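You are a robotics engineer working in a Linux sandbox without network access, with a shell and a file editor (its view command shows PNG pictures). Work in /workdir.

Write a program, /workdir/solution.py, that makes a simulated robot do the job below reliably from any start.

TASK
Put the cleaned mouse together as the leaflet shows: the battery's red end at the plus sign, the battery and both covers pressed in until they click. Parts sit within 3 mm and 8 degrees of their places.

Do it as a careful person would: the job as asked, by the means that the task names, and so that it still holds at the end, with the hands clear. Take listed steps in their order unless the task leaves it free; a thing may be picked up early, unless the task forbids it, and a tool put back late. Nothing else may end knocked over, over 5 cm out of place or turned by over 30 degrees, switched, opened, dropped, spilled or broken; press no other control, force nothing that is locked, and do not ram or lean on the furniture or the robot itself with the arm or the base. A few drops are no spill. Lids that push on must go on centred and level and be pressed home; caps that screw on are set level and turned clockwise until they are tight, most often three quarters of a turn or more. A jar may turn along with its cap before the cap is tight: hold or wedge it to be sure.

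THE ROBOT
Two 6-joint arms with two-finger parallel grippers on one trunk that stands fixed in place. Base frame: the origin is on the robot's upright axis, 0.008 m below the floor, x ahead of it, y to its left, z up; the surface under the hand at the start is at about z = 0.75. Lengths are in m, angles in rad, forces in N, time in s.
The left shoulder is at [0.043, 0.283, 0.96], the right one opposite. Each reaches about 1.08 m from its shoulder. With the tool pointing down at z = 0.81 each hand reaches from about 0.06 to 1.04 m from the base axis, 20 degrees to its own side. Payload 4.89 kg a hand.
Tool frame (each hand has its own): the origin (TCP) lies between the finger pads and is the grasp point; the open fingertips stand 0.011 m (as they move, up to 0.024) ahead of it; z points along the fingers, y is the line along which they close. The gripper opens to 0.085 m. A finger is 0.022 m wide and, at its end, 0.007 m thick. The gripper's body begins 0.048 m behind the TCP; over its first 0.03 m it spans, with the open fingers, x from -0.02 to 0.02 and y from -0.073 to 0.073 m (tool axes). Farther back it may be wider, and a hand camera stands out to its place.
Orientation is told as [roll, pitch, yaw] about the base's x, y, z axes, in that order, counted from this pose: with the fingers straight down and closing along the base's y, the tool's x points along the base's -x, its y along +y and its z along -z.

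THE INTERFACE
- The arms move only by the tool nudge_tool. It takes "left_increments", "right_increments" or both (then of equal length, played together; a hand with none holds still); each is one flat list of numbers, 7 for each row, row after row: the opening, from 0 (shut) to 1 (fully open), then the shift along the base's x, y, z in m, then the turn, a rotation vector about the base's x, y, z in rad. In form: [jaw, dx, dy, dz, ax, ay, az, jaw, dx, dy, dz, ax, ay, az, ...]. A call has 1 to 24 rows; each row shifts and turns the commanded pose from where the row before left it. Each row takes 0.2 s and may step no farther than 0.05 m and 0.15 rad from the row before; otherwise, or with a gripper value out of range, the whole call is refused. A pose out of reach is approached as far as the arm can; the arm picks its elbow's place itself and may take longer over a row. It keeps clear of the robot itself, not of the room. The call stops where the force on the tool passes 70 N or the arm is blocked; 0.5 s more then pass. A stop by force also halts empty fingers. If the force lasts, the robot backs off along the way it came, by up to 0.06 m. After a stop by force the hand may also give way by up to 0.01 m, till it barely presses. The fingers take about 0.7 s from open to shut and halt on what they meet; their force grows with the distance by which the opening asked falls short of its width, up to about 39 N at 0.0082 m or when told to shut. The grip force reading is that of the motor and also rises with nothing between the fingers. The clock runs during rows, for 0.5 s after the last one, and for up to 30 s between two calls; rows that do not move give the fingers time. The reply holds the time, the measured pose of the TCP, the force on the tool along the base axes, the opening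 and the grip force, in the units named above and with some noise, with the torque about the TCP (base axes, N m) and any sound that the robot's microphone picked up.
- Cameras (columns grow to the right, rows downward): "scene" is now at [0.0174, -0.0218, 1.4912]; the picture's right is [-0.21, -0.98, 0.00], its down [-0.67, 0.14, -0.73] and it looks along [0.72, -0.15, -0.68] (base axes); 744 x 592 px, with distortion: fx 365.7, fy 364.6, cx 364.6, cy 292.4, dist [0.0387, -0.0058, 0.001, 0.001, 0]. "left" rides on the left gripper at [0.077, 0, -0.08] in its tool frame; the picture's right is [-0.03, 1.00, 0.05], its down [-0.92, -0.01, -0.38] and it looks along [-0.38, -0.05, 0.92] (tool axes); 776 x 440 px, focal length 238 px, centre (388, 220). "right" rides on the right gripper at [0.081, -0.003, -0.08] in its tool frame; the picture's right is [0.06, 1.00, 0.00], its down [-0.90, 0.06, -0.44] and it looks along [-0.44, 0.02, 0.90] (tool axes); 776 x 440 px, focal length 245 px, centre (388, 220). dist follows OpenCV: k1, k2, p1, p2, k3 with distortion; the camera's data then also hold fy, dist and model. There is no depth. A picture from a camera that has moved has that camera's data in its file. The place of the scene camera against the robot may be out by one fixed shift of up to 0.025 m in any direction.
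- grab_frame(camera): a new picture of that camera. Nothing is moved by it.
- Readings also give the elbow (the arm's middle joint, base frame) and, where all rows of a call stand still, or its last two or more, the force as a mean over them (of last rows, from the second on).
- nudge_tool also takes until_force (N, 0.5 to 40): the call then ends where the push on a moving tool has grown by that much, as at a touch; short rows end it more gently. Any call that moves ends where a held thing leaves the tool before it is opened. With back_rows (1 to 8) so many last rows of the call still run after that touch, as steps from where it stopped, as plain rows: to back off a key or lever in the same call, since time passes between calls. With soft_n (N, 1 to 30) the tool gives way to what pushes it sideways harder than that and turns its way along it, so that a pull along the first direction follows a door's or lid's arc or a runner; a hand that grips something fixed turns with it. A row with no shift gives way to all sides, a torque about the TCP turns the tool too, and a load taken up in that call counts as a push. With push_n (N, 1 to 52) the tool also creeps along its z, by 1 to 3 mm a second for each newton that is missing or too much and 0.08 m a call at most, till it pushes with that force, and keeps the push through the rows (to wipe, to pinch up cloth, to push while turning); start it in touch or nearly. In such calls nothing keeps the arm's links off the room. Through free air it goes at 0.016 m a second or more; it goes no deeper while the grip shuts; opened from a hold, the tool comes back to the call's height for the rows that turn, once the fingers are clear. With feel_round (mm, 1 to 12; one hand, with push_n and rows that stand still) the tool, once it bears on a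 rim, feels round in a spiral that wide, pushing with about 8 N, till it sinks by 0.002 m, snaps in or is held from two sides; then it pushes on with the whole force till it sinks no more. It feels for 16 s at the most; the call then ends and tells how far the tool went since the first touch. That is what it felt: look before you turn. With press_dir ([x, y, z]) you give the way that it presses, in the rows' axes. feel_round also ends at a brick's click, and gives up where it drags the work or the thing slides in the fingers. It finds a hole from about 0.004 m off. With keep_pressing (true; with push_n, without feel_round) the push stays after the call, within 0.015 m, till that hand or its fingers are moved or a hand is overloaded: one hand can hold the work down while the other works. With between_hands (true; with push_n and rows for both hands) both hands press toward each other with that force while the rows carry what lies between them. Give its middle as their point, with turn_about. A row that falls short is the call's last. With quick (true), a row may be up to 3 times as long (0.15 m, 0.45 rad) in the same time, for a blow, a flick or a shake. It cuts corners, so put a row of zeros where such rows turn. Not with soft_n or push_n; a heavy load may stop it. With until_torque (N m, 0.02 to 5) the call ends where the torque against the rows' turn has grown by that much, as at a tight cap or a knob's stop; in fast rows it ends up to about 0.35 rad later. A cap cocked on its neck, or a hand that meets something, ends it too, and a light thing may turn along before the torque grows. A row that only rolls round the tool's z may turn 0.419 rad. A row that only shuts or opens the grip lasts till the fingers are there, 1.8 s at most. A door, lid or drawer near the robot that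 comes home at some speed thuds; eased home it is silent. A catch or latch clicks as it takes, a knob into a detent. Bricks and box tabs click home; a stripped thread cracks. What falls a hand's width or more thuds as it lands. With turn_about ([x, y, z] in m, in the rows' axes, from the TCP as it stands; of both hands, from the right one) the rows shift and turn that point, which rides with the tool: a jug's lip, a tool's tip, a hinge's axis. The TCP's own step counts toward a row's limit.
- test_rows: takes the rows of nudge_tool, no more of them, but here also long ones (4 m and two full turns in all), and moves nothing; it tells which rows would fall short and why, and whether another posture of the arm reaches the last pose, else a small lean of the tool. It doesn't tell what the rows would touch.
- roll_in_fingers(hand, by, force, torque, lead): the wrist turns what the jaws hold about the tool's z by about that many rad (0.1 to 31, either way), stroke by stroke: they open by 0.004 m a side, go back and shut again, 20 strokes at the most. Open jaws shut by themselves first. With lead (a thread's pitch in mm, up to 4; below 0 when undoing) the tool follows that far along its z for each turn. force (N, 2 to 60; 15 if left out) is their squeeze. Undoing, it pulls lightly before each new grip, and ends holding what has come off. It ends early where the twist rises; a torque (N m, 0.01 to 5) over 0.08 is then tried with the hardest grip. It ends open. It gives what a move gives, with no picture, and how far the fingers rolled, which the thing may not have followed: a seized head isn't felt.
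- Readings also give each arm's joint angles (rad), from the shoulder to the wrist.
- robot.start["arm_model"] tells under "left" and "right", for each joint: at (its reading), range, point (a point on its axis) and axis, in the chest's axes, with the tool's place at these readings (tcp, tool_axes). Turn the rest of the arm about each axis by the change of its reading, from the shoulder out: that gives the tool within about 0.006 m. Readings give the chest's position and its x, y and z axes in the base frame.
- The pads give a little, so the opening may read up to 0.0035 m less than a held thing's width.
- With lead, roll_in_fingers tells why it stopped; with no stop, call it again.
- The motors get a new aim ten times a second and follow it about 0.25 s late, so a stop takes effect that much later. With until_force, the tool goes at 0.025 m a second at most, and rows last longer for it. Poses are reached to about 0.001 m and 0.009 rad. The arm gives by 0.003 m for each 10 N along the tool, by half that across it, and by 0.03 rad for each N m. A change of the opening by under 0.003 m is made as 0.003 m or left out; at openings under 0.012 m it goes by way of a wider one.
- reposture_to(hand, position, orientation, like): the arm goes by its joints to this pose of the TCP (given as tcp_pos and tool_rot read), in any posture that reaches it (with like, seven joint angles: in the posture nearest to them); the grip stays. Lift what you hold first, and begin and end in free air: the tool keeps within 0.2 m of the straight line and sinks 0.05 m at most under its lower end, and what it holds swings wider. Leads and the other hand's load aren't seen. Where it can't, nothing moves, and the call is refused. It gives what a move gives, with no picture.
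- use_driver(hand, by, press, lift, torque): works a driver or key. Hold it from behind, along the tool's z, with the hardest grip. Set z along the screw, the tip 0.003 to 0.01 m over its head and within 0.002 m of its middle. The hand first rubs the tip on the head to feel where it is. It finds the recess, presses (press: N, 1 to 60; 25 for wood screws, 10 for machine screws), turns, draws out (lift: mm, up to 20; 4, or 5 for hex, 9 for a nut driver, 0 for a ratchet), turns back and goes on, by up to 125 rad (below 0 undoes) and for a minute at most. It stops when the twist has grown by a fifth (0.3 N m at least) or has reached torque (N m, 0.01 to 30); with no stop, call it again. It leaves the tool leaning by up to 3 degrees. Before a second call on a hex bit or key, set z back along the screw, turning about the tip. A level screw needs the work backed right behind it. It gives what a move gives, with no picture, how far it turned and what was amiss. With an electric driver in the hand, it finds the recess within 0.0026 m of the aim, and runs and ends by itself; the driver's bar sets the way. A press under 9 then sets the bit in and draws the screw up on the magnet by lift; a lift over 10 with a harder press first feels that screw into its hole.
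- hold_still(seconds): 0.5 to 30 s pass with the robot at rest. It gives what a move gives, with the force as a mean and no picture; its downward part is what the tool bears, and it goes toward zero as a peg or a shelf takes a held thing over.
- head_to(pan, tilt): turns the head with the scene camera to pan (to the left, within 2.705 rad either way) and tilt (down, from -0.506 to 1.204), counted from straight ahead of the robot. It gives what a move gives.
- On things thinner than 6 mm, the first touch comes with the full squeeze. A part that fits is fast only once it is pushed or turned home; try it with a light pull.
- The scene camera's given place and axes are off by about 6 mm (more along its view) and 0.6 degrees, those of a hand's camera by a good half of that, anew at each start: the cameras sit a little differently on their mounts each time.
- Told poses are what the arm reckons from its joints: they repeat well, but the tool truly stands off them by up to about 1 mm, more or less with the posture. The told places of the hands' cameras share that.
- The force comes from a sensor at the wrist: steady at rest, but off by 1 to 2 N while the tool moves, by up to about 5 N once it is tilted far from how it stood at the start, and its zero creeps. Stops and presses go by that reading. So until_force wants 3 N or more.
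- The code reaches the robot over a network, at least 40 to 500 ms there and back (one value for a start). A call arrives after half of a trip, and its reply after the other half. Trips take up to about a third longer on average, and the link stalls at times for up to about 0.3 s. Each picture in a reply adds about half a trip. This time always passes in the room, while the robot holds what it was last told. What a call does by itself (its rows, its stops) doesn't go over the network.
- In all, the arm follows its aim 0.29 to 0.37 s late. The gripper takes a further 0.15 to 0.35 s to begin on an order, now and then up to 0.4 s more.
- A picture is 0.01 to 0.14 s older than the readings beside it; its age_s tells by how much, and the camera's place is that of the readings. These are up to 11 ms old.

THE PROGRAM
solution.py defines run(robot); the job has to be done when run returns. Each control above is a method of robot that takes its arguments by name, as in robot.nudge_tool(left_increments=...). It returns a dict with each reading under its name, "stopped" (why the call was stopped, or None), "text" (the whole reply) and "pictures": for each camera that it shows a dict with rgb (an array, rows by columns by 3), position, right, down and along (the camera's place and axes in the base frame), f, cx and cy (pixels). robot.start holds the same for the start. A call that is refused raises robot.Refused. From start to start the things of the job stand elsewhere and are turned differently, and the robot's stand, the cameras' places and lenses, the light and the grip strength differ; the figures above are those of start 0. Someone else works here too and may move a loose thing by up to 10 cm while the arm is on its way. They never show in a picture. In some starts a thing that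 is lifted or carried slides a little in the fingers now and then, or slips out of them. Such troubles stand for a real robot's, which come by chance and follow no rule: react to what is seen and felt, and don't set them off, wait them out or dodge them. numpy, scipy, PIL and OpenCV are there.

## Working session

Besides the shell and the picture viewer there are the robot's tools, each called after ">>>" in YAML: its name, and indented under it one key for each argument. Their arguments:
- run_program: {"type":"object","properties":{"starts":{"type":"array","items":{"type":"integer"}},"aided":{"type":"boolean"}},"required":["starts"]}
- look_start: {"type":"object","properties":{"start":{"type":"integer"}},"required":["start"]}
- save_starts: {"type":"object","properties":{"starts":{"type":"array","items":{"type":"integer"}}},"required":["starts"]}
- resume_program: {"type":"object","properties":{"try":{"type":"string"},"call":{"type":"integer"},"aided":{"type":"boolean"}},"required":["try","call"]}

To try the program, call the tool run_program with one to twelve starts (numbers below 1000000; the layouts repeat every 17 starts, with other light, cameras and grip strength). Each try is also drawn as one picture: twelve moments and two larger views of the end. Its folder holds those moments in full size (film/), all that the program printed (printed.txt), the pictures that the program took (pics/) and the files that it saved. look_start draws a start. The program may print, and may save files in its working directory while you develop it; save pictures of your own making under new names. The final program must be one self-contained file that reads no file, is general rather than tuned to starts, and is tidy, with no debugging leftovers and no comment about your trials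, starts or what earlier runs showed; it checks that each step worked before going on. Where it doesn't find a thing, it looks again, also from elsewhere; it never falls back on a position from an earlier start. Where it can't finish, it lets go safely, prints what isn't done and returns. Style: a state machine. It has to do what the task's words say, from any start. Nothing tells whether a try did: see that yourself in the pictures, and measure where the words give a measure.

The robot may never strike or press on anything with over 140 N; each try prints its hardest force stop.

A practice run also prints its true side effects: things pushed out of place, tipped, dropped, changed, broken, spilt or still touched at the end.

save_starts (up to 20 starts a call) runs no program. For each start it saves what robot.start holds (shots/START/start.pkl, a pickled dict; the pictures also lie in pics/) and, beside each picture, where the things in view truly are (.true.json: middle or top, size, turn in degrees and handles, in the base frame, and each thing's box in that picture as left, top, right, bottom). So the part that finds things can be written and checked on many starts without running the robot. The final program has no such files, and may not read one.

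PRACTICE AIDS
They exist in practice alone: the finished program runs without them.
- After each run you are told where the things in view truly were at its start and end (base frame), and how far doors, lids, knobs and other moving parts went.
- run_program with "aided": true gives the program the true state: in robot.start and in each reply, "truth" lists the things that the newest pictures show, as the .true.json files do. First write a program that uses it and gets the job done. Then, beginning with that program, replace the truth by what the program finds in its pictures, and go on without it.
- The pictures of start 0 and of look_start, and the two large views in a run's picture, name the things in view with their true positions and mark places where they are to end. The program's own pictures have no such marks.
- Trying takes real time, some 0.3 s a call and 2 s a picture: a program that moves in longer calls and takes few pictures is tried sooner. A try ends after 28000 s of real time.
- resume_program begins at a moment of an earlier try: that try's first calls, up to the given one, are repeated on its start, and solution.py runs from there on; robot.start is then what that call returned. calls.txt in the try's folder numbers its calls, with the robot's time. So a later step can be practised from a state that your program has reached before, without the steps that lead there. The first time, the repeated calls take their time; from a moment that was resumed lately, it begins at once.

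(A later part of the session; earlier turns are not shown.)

```bash
cd /workdir && cat src/e_scene.py src/f_plan.py
```

```text
# ---------------------------------------------------------------------------------------------
# What is where
# ---------------------------------------------------------------------------------------------

class Scene:
    """The table and the things on it, as last seen. Parts in their seats ride with the base."""

    def __init__(self):
        self.table, self.scale, self.measured = TABLE_HEIGHT, 1.0, False
        self.things = {}
        self.lost = {LEAFLET, BASE, REST, *PARTS}
        self.seated = ()
        self.spread = np.zeros((0, 3))  # where things have stood, so where there is table

    @property
    def loose(self):
        return [part for part in PARTS if part not in self.seated]

    @property
    def skyline(self):
        """The height of the tallest thing but the leaflet. A part that got lost may stand on end."""
        tops = [self.table + np.ptp(body.shape.corners, axis=0).max() if kind in self.lost and kind in PARTS
                else body.top for kind, body in self.things.items() if kind is not LEAFLET]
        return max([self.table + 0.035, *tops])

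    def note(self, kind, body):
        self.things[kind] = body
        self.lost.discard(kind)
        self.spread = np.vstack([self.spread, body.corners[body.corners[:, 2] < body.bottom + 2 * MM]])

    def others(self, *kinds):
        return [body for kind, body in self.things.items() if kind not in kinds]

    def looks(self, kind):
        return base_with(self.seated) if kind is BASE else kind

    def seat(self, kind):
        """A part as it would sit in the base."""
        return Body(kind.shape, self.things[BASE].pose @ Pose(p=kind.seat * self.scale), self.scale)

    def set_seated(self, kind, seated):
        self.seated = tuple(part for part in PARTS if (seated if part is kind else part in self.seated))
        self.things[BASE] = Body(self.looks(BASE).shape, self.things[BASE].pose, self.scale)
        if seated:
            self.things.pop(kind, None)
        else:
            self.things[kind] = self.seat(kind)

    def places(self, kind, views):
        """Where the pictures show a thing's colour, other than on things that have it too."""
        looks = self.looks(kind)
        slack = 0.005 if self.measured and all(view.hand.calibrated for view in views) else 0.03
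        low, high = (looks.heart[2] - 0.01, looks.heart[2] + 0.01) if kind.lies_flat else (0, 0.04)
        places = sightings(views, looks.colour, looks.patch_area * self.scale ** 2,
                           self.table + low - slack, self.table + high + slack)
        for other, body in self.things.items():
            if other is LEAFLET and kind is not LEAFLET:
                margin = max(2.5 * MM, 0.4 * np.sqrt(looks.patch_area))
            elif other is not kind and (kind is RECEIVER or (other is BASE and kind.colour in body.shape.colours)):
                margin = 2.5 * MM
            else:
                continue
            places = [place for place in places if body.distance(place[None], 0.05) > margin]
        return places

    def guesses(self, kind, views):
        """A thing as it was last seen. A fallen receiver gleams in all greys, so its edges must give it away."""
        if kind not in self.things:
            return []
        sides = (X, Y) if kind is RECEIVER else ()
        traces = (trace(self.things[kind], up, views, self.table, self.others(kind, *self.lost)) for up in sides)
        return sum(traces, [self.things[kind]])

    def fit_at(self, kind, place, views, others, guesses=()):
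        """The best fit of a thing at a place, and the fit's merit."""
        looks, sized = self.looks(kind), self.measured and kind is not LEAFLET
        slack = 2 * MM if self.measured and views[0].hand.calibrated else 0.02
        known = [body for body in guesses if length(body.world(looks.heart) - place) < 0.02]
        fits = [recognise(looks, scale, place, views, self.table, slack, others, 1e-6 if sized else 0.05, known)
                for scale in ((self.scale,) if sized else (0.94, 1.0, 1.06))]
        return max(fits, key=lambda fit: fit[1])

    def find(self, kind, views, doubted=()):
        """The best fit of a thing in the pictures, how many show it, and how well they bear it out."""
        views = [view.without(self.looks(kind).colour, self.others(kind, *self.lost)) for view in views]
        lookalikes = [part for part in COVERS if kind in COVERS and part not in (kind, *self.seated)]
        others, places = self.others(kind, *lookalikes), self.places(kind, views)[:4]
        guesses = self.guesses(kind, views)
        for heart in (guess.world(self.looks(kind).heart) for guess in guesses):
            places += [heart] * all(length(place - heart) > 0.02 for place in places)
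        best = (0.0, None, [])
        for place in places:
            showing = sorted((view for view in views if view.shows(place)), key=lambda v: length(v.pose.p - place))
            near = max(([view for view in showing if view.hand is each.hand][:4] for each in showing), default=[],
                       key=lambda group: sum(length(view.pose.p - place) ** -2 for view in group))
            if near:
                body, worth = self.fit_at(kind, place, near, others, guesses)
                rank = worth * (1 if len(near) > 1 else 0.7) * 0.3 ** sum(length(place - p) < 0.025 for p in doubted)
                if rank > best[0] and all(self.fit_at(each, place, near, others)[1] < worth for each in lookalikes):
                    best = (rank, body, near)
        _, body, near = best
        return body, len(near), support(body, near, others) if body else 0.0

    def update_around(self, kind, views):
        """Measure a thing's neighbours too, and follow any that were moved."""
        centre = self.things[kind].middle
        for other, known in list(self.things.items()):
            shown = sum(view.shows(known.middle) for view in views)
            if other not in (kind, LEAFLET) and shown > 1 and known.distance(centre[None], 0.2) < 0.15:
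                body, count, backing = self.find(other, views)
                if count > 1 and backing > (0.45 if length(body.middle - known.middle) < 0.015 else 0.6):
                    self.things[other] = body

    def is_still_there(self, kind, view):
        """Whether one picture fails to show that a thing has moved."""
        body, others = self.things[kind], self.others(kind)
        if len(view.support(body, others)) < 15:
            return True
        fit = refine(body, [view], others, SLIDING, (4, 3, 2))
        return support(fit, [view], others) > 0.4 and length(fit.middle - body.middle) < 2 * MM

    def has_risen(self, kind, view, shift):
        """Whether a picture shows a thing shifted by so much rather than where it was."""
        body, others = self.things[kind], self.others(kind)
        stayed, risen = (support(refine(guess, [view], others, SLIDING, (4, 3, 2)), [view], others)
                         for guess in (body, body.at(body.pose.shifted(shift))))
        return risen > max(stayed, 0.3)

    def is_in_seat(self, kind, body, height):
        """Whether a part lies squarely in its seat, standing no more than a height above it."""
        seat = self.seat(kind)
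        off = body.middle - seat.middle
        return length(off[:2]) < 2 * MM and off[2] < height and kind.angle(body.pose.R, seat.pose.R) < 0.12

    def inspect(self, kind, views):
        """A seated part as the pictures show it, and how well they bear it out."""
        rest = Body(base_with(tuple(part for part in self.seated if part is not kind)).shape,
                    self.things[BASE].pose, self.scale)
        others = [rest, *self.others(BASE)]
        body = refine(self.seat(kind), views, others, np.multiply(ANYHOW, 0.1), (4, 3, 2))
        return body, support(body, views, others)


# ---------------------------------------------------------------------------------------------
# Planning
# ---------------------------------------------------------------------------------------------

EASY_REACH = 0.8


class Plan(typing.NamedTuple):
    """How one hand takes a thing and where it puts it."""
    cost: float
    hand: Hand
    tool: Pose  # where the tool takes the thing
    opening: float
    width: float
    grasp: Pose  # the tool in the frame of the goal
    goal: Pose
    seating: bool


@functools.lru_cache(maxsize=None)
def grasps(kind, scale):
    """All the ways to hold a thing: tool poses in its frame, widths and costs."""
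    found = []
    for pinch in kind.pinches:
        width, point = pinch.width * MM * scale, np.multiply(pinch.point, MM * scale)
        for sign, spin, offset, depth in itertools.product(
                (1, -1), spins(pinch.axis, 48), (0, 4, -4, 7.5, -7.5), pinch.depths):
            closing, pointing = sign * pinch.axis, spin @ np.roll(pinch.axis, 1)
            axes = np.c_[np.cross(closing, pointing), closing, pointing]
            pose = Pose(axes, point + axes @ [offset * MM, 0, depth * MM * scale - tip_reach(width)])
            found.append((pose, width, pinch.cost + 0.02 * offset ** 2 + 0.5 * (pinch.depths[0] - depth)))
    poses, widths, costs = zip(*found)
    return Pose.stack(poses), np.array(widths), np.array(costs)


def release_gap(width):
    return max(width + 3.5 * MM, 12.5 * MM)


def cheapest(bounds, judge, most=None):
    """The best of judge's (cost, ...) answers, given a lower bound of the cost for each index."""
    best = None
    for index in np.argsort(bounds)[:most]:
        if bounds[index] >= (best[0] if best else np.inf):
            break
        answer = judge(index)
        if answer and answer[0] < (best[0] if best else np.inf):
            best = answer
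    return best


class Planner:
    """Finds grasps, viewpoints and routes that the arms reach and that keep clear of the scene."""

    def __init__(self, scene):
        self.scene = scene

    def rise_needed(self, hand, pose):
        """How far a pose lies below the height at which the hand passes over everything."""
        lowest = min(body.bottom for body in [*hand.bodies(pose), gripper(pose, hand.jaw)])
        return self.scene.skyline + (0.012 if hand.calibrated else 0.025) - lowest

    def near_leaflet(self, hand, pose):
        leaflet = [body for kind, body in self.scene.things.items() if kind is LEAFLET]
        return any(body.clearance(leaflet, 0.03) < 0.025 for body in hand.bodies(pose))

    def route(self, hand, goal):
        def freed(pose):
            pose = pose.shifted(Z * max(0, self.rise_needed(hand, pose)))
            while self.near_leaflet(hand, pose):
                pose = pose.shifted(-0.005 * X)
            return pose

        return [*map(freed, [hand.aim, *hand.swing(hand.aim, goal), goal]), goal]

    def viewpoint(self, hand, rotation, target, slant, distance=0.11):
        """The lowest safe pose from which the camera sees a target at a slant to the tool's axis."""
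        pose, sight = Pose(rotation, target - rotation @ hand.mount.p), rotation @ [*slant, 1]
        return pose.shifted(-sight * max(distance, self.rise_needed(hand, pose) / max(-sight[2], 0.1)))

    def close_looks(self, hand, target, like, distance=0.11):
        """Three viewpoints round a target, with the tool turned as nearly like a rotation as may be."""
        def judge(index):
            poses = [self.viewpoint(hand, rotations[index], target, slant, distance)
                     for slant in ((-0.05, -0.42), (-0.3, 0), (-0.05, 0.42))]
            if not any(self.near_leaflet(hand, pose) for pose in poses):
                height = max((pose @ hand.mount).p[2] for pose in poses) - target[2]
                return turns[index] + hand.arm.strain(Pose.stack(poses)).max() + 30 * max(height - 0.16, 0), poses

        hinge = np.cross(hand.arm.outward(target), Z)
        rotations = [like, *(turn(hinge * lean) @ spin @ TOOL_DOWN
                             for lean in (0, 0.25, 0.5, 0.75) for spin in spins(Z, 12))]
        turns = 0.5 * length(turn_vector(rotations @ like.T))
        best = cheapest(turns, judge)
        return best[1] if best else []

    def varied_looks(self, hand, target, count=8):
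        """Viewpoints that differ as much as may be in roll, in tilt and in where they show a target."""
        tilts = [np.eye(3), *turn(0.5 * spins(Z, 8)[:, 0])]
        slants = itertools.cycle([(-0.15, 0), (-0.1, 0.55), (-0.35, 0), (-0.1, -0.55), (0, 0)])
        poses, traits = [], []
        for (tilt, spin), slant in zip(itertools.product(tilts, spins(Z, 12)), slants):
            pose = self.viewpoint(hand, tilt @ spin @ TOOL_DOWN, target, slant)
            if hand.arm.strain(pose[None])[0] < np.inf and not self.near_leaflet(hand, pose):
                poses.append(pose)
                traits.append(np.r_[pose.R[:, 0], 2 * pose.R[2], slant])
        chosen, novelty = [], np.full(len(poses), np.inf)
        while len(chosen) < min(count, len(poses)):
            chosen.append(novelty.argmax())
            novelty = np.minimum(novelty, length(traits - traits[chosen[-1]]))
        return sorted((poses[index] for index in chosen), key=lambda pose: hand.arm.joints(pose[None])[0, 5])

    def crowding(self, tool, gap, bodies, floor, least):
        """The cost of the gripper coming near bodies; infinite if nearer than least, or on the table."""
        body = gripper(tool, gap)
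        if (body.corners[:, 2] + 0.1 * np.minimum(body.shape.corners[:, 2], 0)).min() < floor + 0.6 * MM:
            return np.inf
        room = body.clearance(bodies, least + 2 * MM) - least
        return np.inf if room < 0 else 0.5 * (2 - room / MM) ** 2

    def free_spots(self, kind, body, hands, count=4):
        """Roomy spots of the table between the things, within easy reach of the hands."""
        scene = self.scene
        cells = np.array(list(itertools.product(np.arange(0.55, 0.95, 0.015), np.arange(-0.6, 0.6, 0.015),
                                                [scene.table + 0.008])))
        edges = ConvexHull(scene.spread[:, :2], qhull_options="QJ").equations
        outside = (cells[:, :2] @ edges[:, :2].T + edges[:, 2]).max(1)
        room = np.min([other.distance(cells, 0.2) for other in scene.others(kind)], 0) - body.radius
        cost = (300 * np.maximum(outside + 0.01 + body.radius, 0) + 60 * np.maximum(0.055 - room, 0)
                + length(cells - body.middle) + np.where(room < 0.012, np.inf, 0)
                + sum(50 * np.maximum(hand.arm.distance(cells) - EASY_REACH, 0) for hand in hands))
        spots = []
        while len(spots) < count and cost.min() < np.inf:
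            spots.append((cells[cost.argmin()], cost.min()))
            cost[length(cells - spots[-1][0]) < 0.04] = np.inf
        return [(spot, cost - spots[0][1]) for spot, cost in spots]

    def resting_goals(self, kind, body, hands):
        """Poses on the table for a thing, with costs: best upright, else with its next top toward the robot."""
        lying = kind.uprightest(body.pose).R
        tilt = angle_between(lying[:, 2], Z)
        ways = [(lying, 20 * tilt)] * int(tilt > 0.4)
        for up, slack in (stance for stance in kind.stances if angle_between(stance.up, Z) <= tilt + 0.2):
            righting = turn_vector(turn_onto(lying @ up, Z))
            for short in np.arange(0, min(slack, length(righting) / 2) + 0.01, 0.25):
                ways.append((turn(righting - short * unit(righting)) @ lying, 20 * (angle_between(up, Z) + short)))
        goals, next_top = [], sum(stance.up for stance in kind.stances)
        for (spot, remoteness), (rotation, cost), spin in itertools.product(
                self.free_spots(kind, body, hands), ways, spins(Z, 12)):
            turned = body.at(Pose(spin @ rotation))
            place = [*(spot - turned.middle)[:2], self.scene.table - turned.bottom]
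            cost += remoteness + 5 * hands[-1].arm.outward(spot) @ turned.pose.R @ next_top + 0.2 * (1 - spin[0, 0])
            goals.append((Pose(turned.pose.R, place), cost))
        return goals

    def transfer(self, kind, body, hand, goals, seating):
        """The cheapest way for a hand to bring a thing, held or not, to one of some goals with costs."""
        scene, others = self.scene, self.scene.others(kind)
        twins = Pose(kind.twins(48), np.zeros((len(kind.twins(48)), 3)))
        if hand.load:
            holds = twins @ hand.load.pose.inverse()
            widths, costs = np.full(len(holds.p), hand.load_width), np.zeros(len(holds.p))
            taking = costs[:, None]
        else:
            holds, widths, costs = grasps(kind, scene.scale)
            takes = (body.pose @ twins)[None] @ holds[:, None]
            taking = hand.arm.strain(takes)
        care = 2 if seating else 1
        puts = Pose.stack([pose for pose, _ in goals])[None] @ holds[:, None]
        putting = np.full(puts.p.shape[:2], np.inf)
        taken = taking.min(1) < np.inf
        putting[taken] = care * (hand.arm.strain(puts[taken]) + costs[taken, None]) + [cost for _, cost in goals]
        floor = np.clip(body.bottom, scene.table - 3 * MM, scene.table)

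        def take(hold, twin):
            if hand.load:
                return 0.0, hand.pose, hand.gap
            tool, width = takes[hold, twin], widths[hold]
            cost = taking[hold, twin] + self.crowding(tool, width, others, floor, 0.3 * MM)
            if cost < np.inf and gripper(tool, width).clearance([body], MM) > -0.5 * MM:
                extras = np.array([0.0, 0.5, 1.5])
                openings = np.minimum(width + np.array([20, 12, 6]) * MM, FULL_GAP)
                return cheapest(cost + extras, lambda k: (
                    cost + extras[k] + self.crowding(tool, openings[k], others, floor, 0.3 * MM), tool, openings[k]))

        def put(hold, goal):
            tool, width = puts[hold, goal], widths[hold]
            cost = putting[hold, goal] + self.crowding(tool, width, others, scene.table, -0.3 * MM)
            if cost < np.inf and self.crowding(tool, release_gap(width), others, scene.table, -2 * MM) < np.inf:
                return cost, goals[goal][0]

        def judge(hold):
            first = cheapest(taking[hold], functools.partial(take, hold), 6)
            second = first and cheapest(putting[hold], functools.partial(put, hold), 6)
            if second:
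                return Plan(first[0] + second[0], hand, *first[1:], widths[hold], holds[hold], second[1], seating)

        return cheapest(taking.min(1) + putting.min(1), judge)

    def pressing(self, kind, hand):
        """The cost and the pose at which the fingertips would just touch a part that is home."""
        seat, gap = self.scene.seat(kind), kind.press.gap * MM
        rolls = spins(Z, 2 if gap else 4)
        tools = seat.pose @ Pose(rolls @ TOOL_DOWN, np.tile([*kind.press.point, 0], (len(rolls), 1)) * MM * seat.scale)
        tools = tools.shifted(Z * (seat.top + tip_reach(gap) - tools.p[0, 2]))
        costs = hand.arm.strain(tools) + 0.1 * length(turn_vector(tools.R @ hand.pose.R.T))
        tool = tools[costs.argmin()]
        for _ in range(4):
            tool = tool.shifted(-Z * gripper(tool, gap).clearance([seat], 0.02))
        return costs.min(), tool
```

```bash
cd /workdir && cat src/c_vision.py
```

```text
# ---------------------------------------------------------------------------------------------
# Seeing
# ---------------------------------------------------------------------------------------------

# How far a fit may stray from its first guess: three shifts and three turns.
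ANYHOW = (0.01, 0.01, 0.01, 0.2, 0.2, 0.2)
LEVEL = (0.01, 0.01, 0.01, 0.003, 0.003, 0.2)
SLIDING = (0.003, 0.003, 0.00003, 0.001, 0.001, 0.05)
HELD_FAST = (0.00015, 0.0003, 0.0005, 0.003, 0.004, 0.005)
SLIPPED = (0.0015, 0.0003, 0.005, 0.003, 0.2, 0.005)


def camera_pose(picture):
    axes = np.c_[picture["right"], picture["down"], picture["along"]]
    return Pose(turn(turn_vector(axes)), picture["position"])


def hues(colours):
    """Log brightness, and log red and blue against green."""
    red, green, blue = np.moveaxis(np.log(np.maximum(colours, np.float32(0.22)) + np.float32(0.08)), -1, 0)
    return np.stack([(red + green + blue) / 3, red - green, blue - green], -1)


class View:
    """One picture of a hand camera, with its colours told as multiples of the mat's."""

    GRID = 4

    def __init__(self, hand, picture, of_load=False):
        self.hand, self.told = hand, camera_pose(picture)
        self.focal, self.centre = picture["f"], np.array([picture["cx"], picture["cy"]]) - 0.5
        self.size = picture["rgb"].shape[1::-1]
        self.tool = self.told @ hand.mount.inverse()
        self.in_the_way = hand.bodies(self.tool)[:1 if of_load else 2]
        rgb = picture["rgb"].astype(np.float32)
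        small = cv2.resize(rgb, None, fx=1 / self.GRID, fy=1 / self.GRID, interpolation=cv2.INTER_AREA)
        grid = small.shape[:2]
        rays = self.rays((np.indices(grid)[::-1].reshape(2, -1).T + 0.5) * self.GRID - 0.5)
        free = cast(self.in_the_way, self.pose.p, rays)[0].reshape(grid) < 0
        free = ndimage.binary_erosion(free, border_value=1)
        self.free = cv2.resize(free.astype(np.uint8), self.size, interpolation=cv2.INTER_NEAREST)
        self.free[[0, -1]] = self.free[:, [0, -1]] = 0
        on_table = in_front(self.meet(rays, TABLE_HEIGHT), -0.12).reshape(grid)
        self.image = rgb / self.mat_colour(small + 1, free, free & on_table)
        self.smooth = cv2.GaussianBlur(self.image, (0, 0), 0.7)
        self._likeness = {}

    def mat_colour(self, small, free, likely):
        """The mat's colour as it would show at each pixel: the commonest colour on the table."""
        sample = small[likely if likely.sum() > 400 else free]
        if len(self.hand.tints) >= 3:
            off = length(unit(sample) - np.median(self.hand.tints, 0))
            sample = sample[off < max(0.025, np.percentile(off, 5) + 1e-6)]
        sample = sample[::len(sample) // 400 + 1]
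        marks = hues(sample / sample.mean()) / [0.25, 0.03, 0.03]
        alike = length(marks[:, None] - marks) < 1
        colour = np.median(sample[alike[alike.sum(1).argmax()]], 0)
        self.hand.tints.append(unit(colour))
        weight = (free & (length(hues(small / colour) / [0.45, 0.05, 0.05]) < 1))[..., None]
        blurred = cv2.GaussianBlur(np.dstack([small * weight, weight]), (0, 0), 10)
        return cv2.resize((blurred[..., :3] + 0.03 * colour) / (blurred[..., 3:] + 0.03), self.size)

    @property
    def pose(self):
        return self.told @ self.hand.mount_error

    def project(self, points):
        local = self.pose.local(points)
        return local[..., :2] / np.maximum(local[..., 2:], MM) * self.focal + self.centre

    def rays(self, pixels):
        return unit(np.c_[(pixels - self.centre) / self.focal, np.ones(len(pixels))]) @ self.pose.R.T

    def meet(self, rays, height):
        """Where rays meet a level plane."""
        eye = self.pose.p
        return eye + rays * ((height - eye[2]) / np.minimum(rays[:, 2:], -1e-3))

    def read(self, layer, pixels):
        column, row = (np.clip(pixels[..., k] + 0.5, 0, self.size[k] - 1).astype(int) for k in (0, 1))
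        return layer[row, column]

    def shows(self, points):
        return self.read(self.free, self.project(points)) > 0

    def likeness(self, colour):
        """For each pixel: 1 where it surely has the colour, -1 where surely not, 0 where hidden."""
        def density(seen, paint, glare=0.0):
            sheen, narrowing = np.float32(1.2 * glare), np.float32([1, 1 - glare, 1 - glare])
            misfit = (seen - hues(PAINTS[paint] * (1 - glare) + sheen)) / (SPREADS[paint] * narrowing ** 2)
            return np.exp(-0.5 * np.minimum(np.einsum("ijk,ijk->ij", misfit, misfit), 60))

        if colour not in self._likeness:
            plain = hues(self.smooth)
            own, other = density(plain, colour), density(plain, MAT) + 0.03
            if colour in (RED, ORANGE, GREEN, TEAL):
                own += 0.5 * density(plain, colour, glare=0.35)
            if colour == TEAL:
                own += 0.5 * density(hues(3 * self.smooth), colour)  # the shade inside a cover
            if colour == STEEL:
                own += density(plain, WHITE) + density(hues(self.smooth / 1.5), WHITE)  # mirroring the ceiling
            self._likeness[colour] = (own - other) / (own + other) * self.free
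        return self._likeness[colour]

    def relief(self):
        """For each pixel: its log brightness, and how surely it lies on a sharp edge (0 to 1)."""
        brightness = np.log(self.smooth.mean(2) + 0.08)
        fine, coarse = (np.hypot(*np.gradient(cv2.GaussianBlur(brightness, (0, 0), blur))) for blur in (0.6, 3))
        return np.dstack([brightness, np.clip((fine - coarse) / 0.02 - 0.3, 0, 1)]).astype(np.float32)

    def without(self, colour, bodies):
        """The picture with a colour blanked out wherever known bodies account for it."""
        likeness, known = self.likeness(colour), np.zeros_like(self.free)
        rows, columns = np.nonzero(likeness > 0)
        expected = cast(bodies, self.pose.p, self.rays(np.c_[columns, rows]))[1]
        known[rows, columns] = np.isin(expected, (colour, UNSURE))
        known = ndimage.maximum_filter(known, 5 if self.hand.calibrated else 21)
        view = copy.copy(self)
        view._likeness = {**self._likeness, colour: np.where(known, np.minimum(likeness, 0), likeness)}
        return view

    def blobs(self, colour):
        """Rays to the patches of a colour, and the solid angle of each."""
        mask = (self.likeness(colour) > 0).astype(np.uint8)
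        _, _, stats, centres = cv2.connectedComponentsWithStats(mask)
        rays = self.rays(centres[1:])
        return rays, stats[1:, cv2.CC_STAT_AREA] * (rays @ self.pose.R[:, 2]) ** 3 / self.focal ** 2

    def overlap(self, body, rotations, places, count=400):
        """For many poses of a body: the area that shows its colours, less the area that doesn't."""
        points, normals, colours, area = body.shape.skin(count)
        pose = self.pose
        rotations = (pose.R.T @ rotations).astype(np.float32).transpose(0, 2, 1)
        places = pose.local(places).astype(np.float32)[:, None]
        total = np.zeros(len(places))
        for colour in set(colours) - {UNSURE}:
            local = (points[colours == colour] * body.scale).astype(np.float32) @ rotations + places
            facing = -np.einsum("npk,npk->np", normals[colours == colour].astype(np.float32) @ rotations, local)
            nearness = 1 / np.maximum(local[..., 2], 0.01)
            pixels = local[..., :2] * (self.focal * nearness[..., None]) + self.centre
            weights = np.maximum(facing, 0) * nearness * nearness * nearness
            total += (weights * self.read(self.likeness(colour), pixels)).sum(1)
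        middle = (body.shape.middle * body.scale @ rotations + places[:, 0]).mean(0)
        return total * area * middle[2] ** 3 / length(middle)

    def explained(self, body, others, steps=48):
        """Like overlap, for one pose, leaving out all that the body itself or others hide."""
        pixels = np.clip(self.project(body.corners), 0, self.size)
        cell = np.ptp(pixels, axis=0) / steps
        pixels = pixels.min(0) + (np.indices((steps, steps)).reshape(2, -1).T + 0.5) * cell
        owners, colours = cast([body, *others], self.pose.p, self.rays(pixels))
        colours[owners != 0] = UNSURE
        cells = sum(self.read(self.likeness(colour), pixels[colours == colour]).sum()
                    for colour in set(colours) - {UNSURE})
        middle = self.pose.local(body.middle)
        return cells * cell.prod() * middle[2] ** 3 / length(middle) / self.focal ** 2

    def outline(self, body, others):
        """Samples of the body's visible colour edges: points, pixels, normals and colour steps."""
        shape = body.shape
        eye = body.pose.local(self.pose.p) / body.scale
        start, end = shape.corners[shape.ends.T]
        facing = np.einsum("ekj,ej->ek", shape.sides, eye - start) > 0
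        spacing = max(1.5 * length(eye - shape.middle) / self.focal, shape.radius / 40)
        edge, part = shape.along_edges((facing[:, 0] != facing[:, 1]) | (facing[:, 0] & shape.sharp), spacing)
        along = end[edge] - start[edge]
        points = body.world(start[edge] + along * part[:, None])
        pixels = self.project(points)
        normals = unit(self.project(points + 1e-5 * unit(along) @ body.pose.R.T) - pixels)[:, ::-1] * [-1, 1]
        beside = np.vstack([pixels + normals * offset for offset in (-1.3, -0.08, 0.08, 1.3)])
        colours = cast([body, *self.in_the_way, *others], self.pose.p, self.rays(beside))[1].reshape(4, -1)
        steps, seen = PAINTS[colours[2]] - PAINTS[colours[1]], self.read(self.smooth, beside).reshape(4, -1, 3)
        gleaming = (colours == STEEL).any(0) & (colours != BLACK).all(0) & (((seen[3] - seen[0]) * steps).sum(1) < -0.05)
        steps[gleaming] *= -1
        clear = ((colours[0] == colours[1]) & (colours[2] == colours[3]) & (colours != UNSURE).all(0)
                 & (length(steps) > 0.2) & ((pixels > 4) & (pixels < np.subtract(self.size, 5))).all(1))
        return points[clear], pixels[clear], normals[clear], steps[clear]

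    def find_edges(self, pixels, normals, steps, reach):
        """How far along its normal each colour step is really found, and how clearly (0 to 1)."""
        offsets = np.arange(-reach - 2, reach + 2.01, 0.5)
        lines = pixels[:, None] + normals[:, None] * offsets[:, None]
        aside = normals[:, None, ::-1] * [0.8, -0.8]
        profiles = sum(cv2.remap(self.image, (lines + k * aside).astype(np.float32), None, cv2.INTER_LINEAR,
                                 borderMode=cv2.BORDER_REPLICATE) for k in (-1, 0, 1)) / 3
        weights = steps - 0.8 * steps.mean(1, keepdims=True)
        weights /= (weights * steps).sum(1, keepdims=True)
        slopes = 2 * ndimage.gaussian_filter1d(np.einsum("nsc,nc->ns", profiles, weights), 1.4, order=1)
        peak = np.argmax((slopes * np.exp(-0.5 * (offsets / reach) ** 2))[:, 4:-4], 1) + 4
        before, at, after, *flanks = (slopes[np.arange(len(peak)), peak + k] for k in (-1, 0, 1, -4, 4))
        fraction = np.clip(0.5 * (before - after) / np.minimum(before - 2 * at + after, -1e-6), -1, 1)
        sharpness = np.minimum(at, 2 * at - sum(flanks))  # a shadow's slope has no peak
        return offsets[peak] + 0.5 * fraction, np.clip(sharpness / 0.15, 0, 1)

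    def slide(self, body, reach):
        """The shift in pixels that lays the body's colours best over the picture's."""
        shifts = np.array(list(itertools.product(np.arange(-reach, reach + 1, 2.0), repeat=2)))
        pose = self.pose
        places = body.pose.p + shifts @ pose.R.T[:2] * pose.local(body.middle)[2] / self.focal
        overlap = self.overlap(body, np.tile(body.pose.R, (len(places), 1, 1)), places, 1500)
        return shifts[np.argmax(overlap - 1e-9 * length(shifts))]

    def equations(self, body, others, reach):
        """Edge misses, their weights, and how they follow the body's pose, the mount and the scale."""
        points, pixels, normals, steps = self.outline(body, others)
        if not len(points):
            return np.zeros(0), np.zeros(0), np.zeros((0, 14))
        shift = self.slide(body, reach) if reach > 8 else np.zeros(2)
        reach = min(reach, 8)
        misses, clearness = self.find_edges(pixels + shift, normals, steps, reach)
        local, arms = self.pose.local(points), points - body.pose.p
        in_camera = np.c_[normals, -(normals * local[:, :2]).sum(1) / local[:, 2]] * (self.focal / local[:, 2:])
        in_world = in_camera @ self.pose.R.T
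        slopes = np.c_[in_world, np.cross(arms, in_world), -in_camera, -np.cross(local, in_camera),
                       (arms * in_world).sum(1) / body.scale, unit(steps).sum(1) / np.sqrt(3)]
        return misses + normals @ shift, clearness ** 2 / (1 + (misses / (0.3 * reach)) ** 2), slopes

    def support(self, body, others):
        """For each sample of the body's outline, how well the picture bears it out (0 to 1)."""
        _, pixels, normals, steps = self.outline(body, others)
        if not len(pixels):
            return np.zeros(0)
        misses, clearness = self.find_edges(pixels, normals, steps, 3)
        return np.minimum(2 * clearness, 1) * np.exp(-0.5 * misses ** 2)


def normal_equations(body, views, others, reach):
    misses, weights, slopes = (np.concatenate(column) for column in
                               zip(*(view.equations(body, others, reach) for view in views)))
    return slopes.T @ (slopes * weights[:, None]), slopes.T @ (weights * misses)


def refine(body, views, others, spreads=ANYHOW, reaches=(6, 4, 3, 2), axes=np.eye(3), growth=1e-6):
    """Fit a body's edges to the pictures. The spreads tell how far it may be from where it is thought."""
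    both_axes, free = np.kron(np.eye(2), axes), [0, 1, 2, 3, 4, 5, 12]
    prior, start = np.diag(np.power([*spreads, growth], -2.0)), body
    prior[:6, :6] = both_axes @ prior[:6, :6] @ both_axes.T
    for reach in reaches:
        matrix, pull = normal_equations(body, views, others, reach)
        strayed = np.r_[start.pose.step_to(body.pose), body.scale - start.scale]
        step = np.linalg.solve(matrix[np.ix_(free, free)] + prior, pull[free] - prior @ strayed)
        body = Body(body.shape, body.pose.stepped(step), body.scale + step[6])
    return body


def fit_camera(body, views, others, spreads, growth):
    """Fit a body, its size and the true place of one hand's camera together."""
    hand = views[0].hand
    spreads = [*spreads, 0.002, 0.002, 0.003, 0.004, 0.004, 0.004, growth, 0.2]
    prior, total = np.diag(np.power(spreads, -2.0)), np.zeros(14)
    hand.mount_error = Pose()
    for reach in (24, 12, 6, 4, 3, 2, 2, 2):
        matrix, pull = normal_equations(body, views, others, reach)
        step = np.linalg.solve(matrix + prior, pull - prior @ total)
        total[:13] += step[:13]  # the last unknown only takes up how light bleeds over dark
        body = Body(body.shape, body.pose.stepped(step), body.scale + step[12])
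        hand.mount_error = Pose().stepped(total[6:12])
    return body


def support(body, views, others=()):
    """How well the worst of the pictures that show the body bears it out (0 to 1)."""
    marks = [view.support(body, others) for view in views]
    most = max(map(len, marks))
    return min((each.mean() for each in marks if len(each) > max(8, most / 4)), default=0.0)


def sightings(views, colour, area, low, high):
    """Places between two heights where several pictures show a patch of a colour, likeliest first."""
    eyes, rays, fits, owners = [], [], [], []
    for index, view in enumerate(views):
        directions, angles = view.blobs(colour)
        places = view.meet(directions, (low + high) / 2)
        misfit = np.log(angles * length(places - view.pose.p) ** 2 / area)
        for ray, size in zip(*(each[in_front(places) & (abs(misfit) < 1.5)] for each in (directions, misfit))):
            eyes.append(view.pose.p)
            rays.append(ray)
            fits.append(np.exp(-0.5 * size ** 2))
            owners.append(index)
    if not rays:
        return []
    eyes, rays, fits, owners = map(np.array, (eyes, rays, fits, owners))
    across = np.eye(3) - rays[:, :, None] * rays[:, None]
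    pulls = np.einsum("nij,nj->ni", across, eyes)
    a, b = np.nonzero((owners[:, None] < owners) | np.eye(len(rays), dtype=bool))
    level = 1e-3 * np.outer(Z, Z)
    places = np.linalg.solve(across[a] + across[b] + level,
                             (pulls[a] + pulls[b] + level[2] * (low + high) / 2)[..., None])[..., 0]
    places = places[in_front(places) & (places[:, 2] > low) & (places[:, 2] < high)]
    slack = 0.004 + 0.2 * np.sqrt(area)
    votes = fits * np.exp(-0.5 * (length(np.cross(places[:, None] - eyes, rays)) / slack) ** 2)
    shown = sum(view.shows(places) for view in views)
    found = []
    while len(places) and len(found) < 8:
        tally = sum(votes[:, owners == index].max(1) for index in set(owners)) - 0.2 * shown
        best = tally.argmax()
        if tally[best] < 0.05:
            break
        found.append(places[best])
        votes[:, votes[best] > 0.1 * fits] = 0
    return found


def edge_map(views, cells):
    """The sharp edges that show on a level grid, as complex numbers with twice their direction's angle."""
    total, weights = 0, 0.3 ** -2
    for view in views:
        pixels = view.project(cells).astype(np.float32)
        brightness, sharp = cv2.split(cv2.remap(view.relief, pixels, None, cv2.INTER_LINEAR))
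        weight = view.read(view.free, pixels) / length(cells - view.pose.p) ** 2
        total += weight * sharp * np.exp(-2j * np.arctan2(*np.gradient(brightness)))
        weights += weight
    return ndimage.gaussian_filter(total / weights, 0.6)


def trace(body, up, views, table, others):
    """Guesses at a body that has tipped over near by with a side up, from where that side's edges show best."""
    shape, centre = body.shape, body.middle
    body = body.at(Pose(turn_onto(up, Z)))
    edge, part = shape.along_edges((shape.sides @ up).max(1) > 0.9, MM)
    start, end = body.corners[shape.ends[edge].T] - body.middle
    points, directions = (start + (end - start) * part[:, None]) @ [1, 1j, 0], unit(end - start) @ [1, 1j, 0]
    level = table + body.middle[2] - body.bottom
    cells = np.mgrid[-170:170, -170:170, :1][..., 0].transpose(1, 2, 0) * MM + [*centre[:2], level]
    edges = edge_map(views, cells + Z * start[:, 2].mean())
    busy = ndimage.uniform_filter(abs(edges), 21)[15:-15, 15:-15]
    rows, columns = np.add(np.nonzero(busy > min(0.04, busy.max() - 1e-9)), 15)
    bare = np.all([other.distance(cells[rows, columns], 0.01) > 0 for other in others], 0)
    scores = []
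    for spin in np.exp(2j * np.pi * np.arange(48) / 48):
        across, along = (np.round(each / MM).astype(int) for each in ((spin * points).real, (spin * points).imag))
        scores.append(bare * (edges[rows[:, None] + across, columns[:, None] + along] @ (spin * directions) ** -2).real)
    spin, cell = np.unravel_index(np.argmax(scores), np.shape(scores))
    return [body.at(Pose(rotation, cells[rows[cell], columns[cell]]) @ body.pose.shifted(-body.middle))
            for rotation in spins(Z, 48)[[spin, spin - 24]]]


@functools.lru_cache(maxsize=None)
def orientations(lies_flat):
    """Orientations to try: the upright ones, and an even spread of all others."""
    steps = np.arange(90) + 0.5
    heights, around = 1 - 2 * steps / len(steps), steps * np.pi * (3 - np.sqrt(5))
    ups = np.c_[np.sqrt(1 - heights ** 2)[:, None] * np.c_[np.cos(around), np.sin(around)], heights]
    return np.vstack([spins(Z, 72), *(spins(Z, 20) @ turn_onto(up, Z) for up in ups if not lies_flat)])


def merit(body, views, others):
    """How much of the pictures a body explains, by its areas and by its edges."""
    area = np.mean([view.explained(body, others) for view in views])
    edges = np.concatenate([view.support(body, others) for view in views])
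    return np.sqrt(max(area, 0)) * (edges.mean() if len(edges) else 0)


def recognise(kind, scale, place, views, table, slack, others, growth, guesses):
    """The best fit of a thing whose colour shows at a place, however it lies, and the fit's merit."""
    body = Body(kind.shape, Pose(), scale)
    rim = kind.shape.corners[ConvexHull(kind.shape.corners).vertices] * scale

    def plausibility(rotations, places):
        lowest = ((rotations[:, 2] @ rim.T).min(1) + places[:, 2] - table) / slack
        on_table = np.exp(-0.5 * lowest ** 2)
        return 1 + 0.05 * on_table * (1 + (rotations[:, 2, 2] > 0.995)) + 0.1 * np.clip(lowest + 1, -5, 0)

    def score(rotations, places):
        overlap = sum(view.overlap(body, rotations, places) for view in views)
        return overlap + abs(overlap) * (plausibility(rotations, places) - 1)

    def likeliest(rotations, scores, count):
        """The best distinct orientations, with some upright ones always among them."""
        order, kept = np.argsort(-scores), []
        for group, most in ((order[rotations[order, 2, 2] > 0.97], 2 + count // 5), (order, count)):
            for index in group[:20 * most]:
                if len(kept) < most and all(kind.angle(rotations[index], rotations[k]) > 0.4 for k in kept):
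                    kept.append(index)
        return kept

    rotations = orientations(kind.lies_flat)
    if kind is LEAFLET:
        rotations = rotations[rotations[:, 0, 0] > 0.7]
    rotations = rotations[likeliest(rotations, score(rotations, place - rotations @ kind.heart * scale), 24)]
    hearts, count = np.tile(place, (len(rotations), 1)), len(rotations)
    random = np.random.default_rng(0)
    for size in (1, 0.8, 0.6, 0.4, 0.3, 0.2):
        jolts = random.normal(0, size, (40, 6)) * (np.arange(40) > 0)[:, None]
        turns = turn(jolts[:, 3:] * 0.12 * (Z if kind.lies_flat else 1))[:, None] @ rotations
        moved = hearts + jolts[:, None, :3] * (MM + 0.05 * np.sqrt(kind.patch_area))
        scores = score(turns.reshape(-1, 3, 3), (moved - turns @ kind.heart * scale).reshape(-1, 3))
        best = scores.reshape(-1, count).argmax(0), np.arange(count)
        rotations, hearts, scores = turns[best], moved[best], scores.reshape(-1, count)[best]
    spreads = LEVEL if kind.lies_flat else ANYHOW
    fits = [refine(body.at(Pose(rotations[k], hearts[k] - rotations[k] @ kind.heart * scale)), views, others,
                   spreads, (8, 8, 6, 4, 3, 2), growth=growth)
            for k in likeliest(rotations, scores, 2 if kind.lies_flat else 6)]
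    fits += [refine(guess, views, others, spreads, reaches, growth=growth)
             for guess in guesses for reaches in ((4, 3, 2), (16, 8, 6, 4, 3, 2))]
    merits = [merit(fit, views, others) * plausibility(fit.pose.R[None], fit.pose.p[None])[0] for fit in fits]
    return fits[np.argmax(merits)], max(merits)
```

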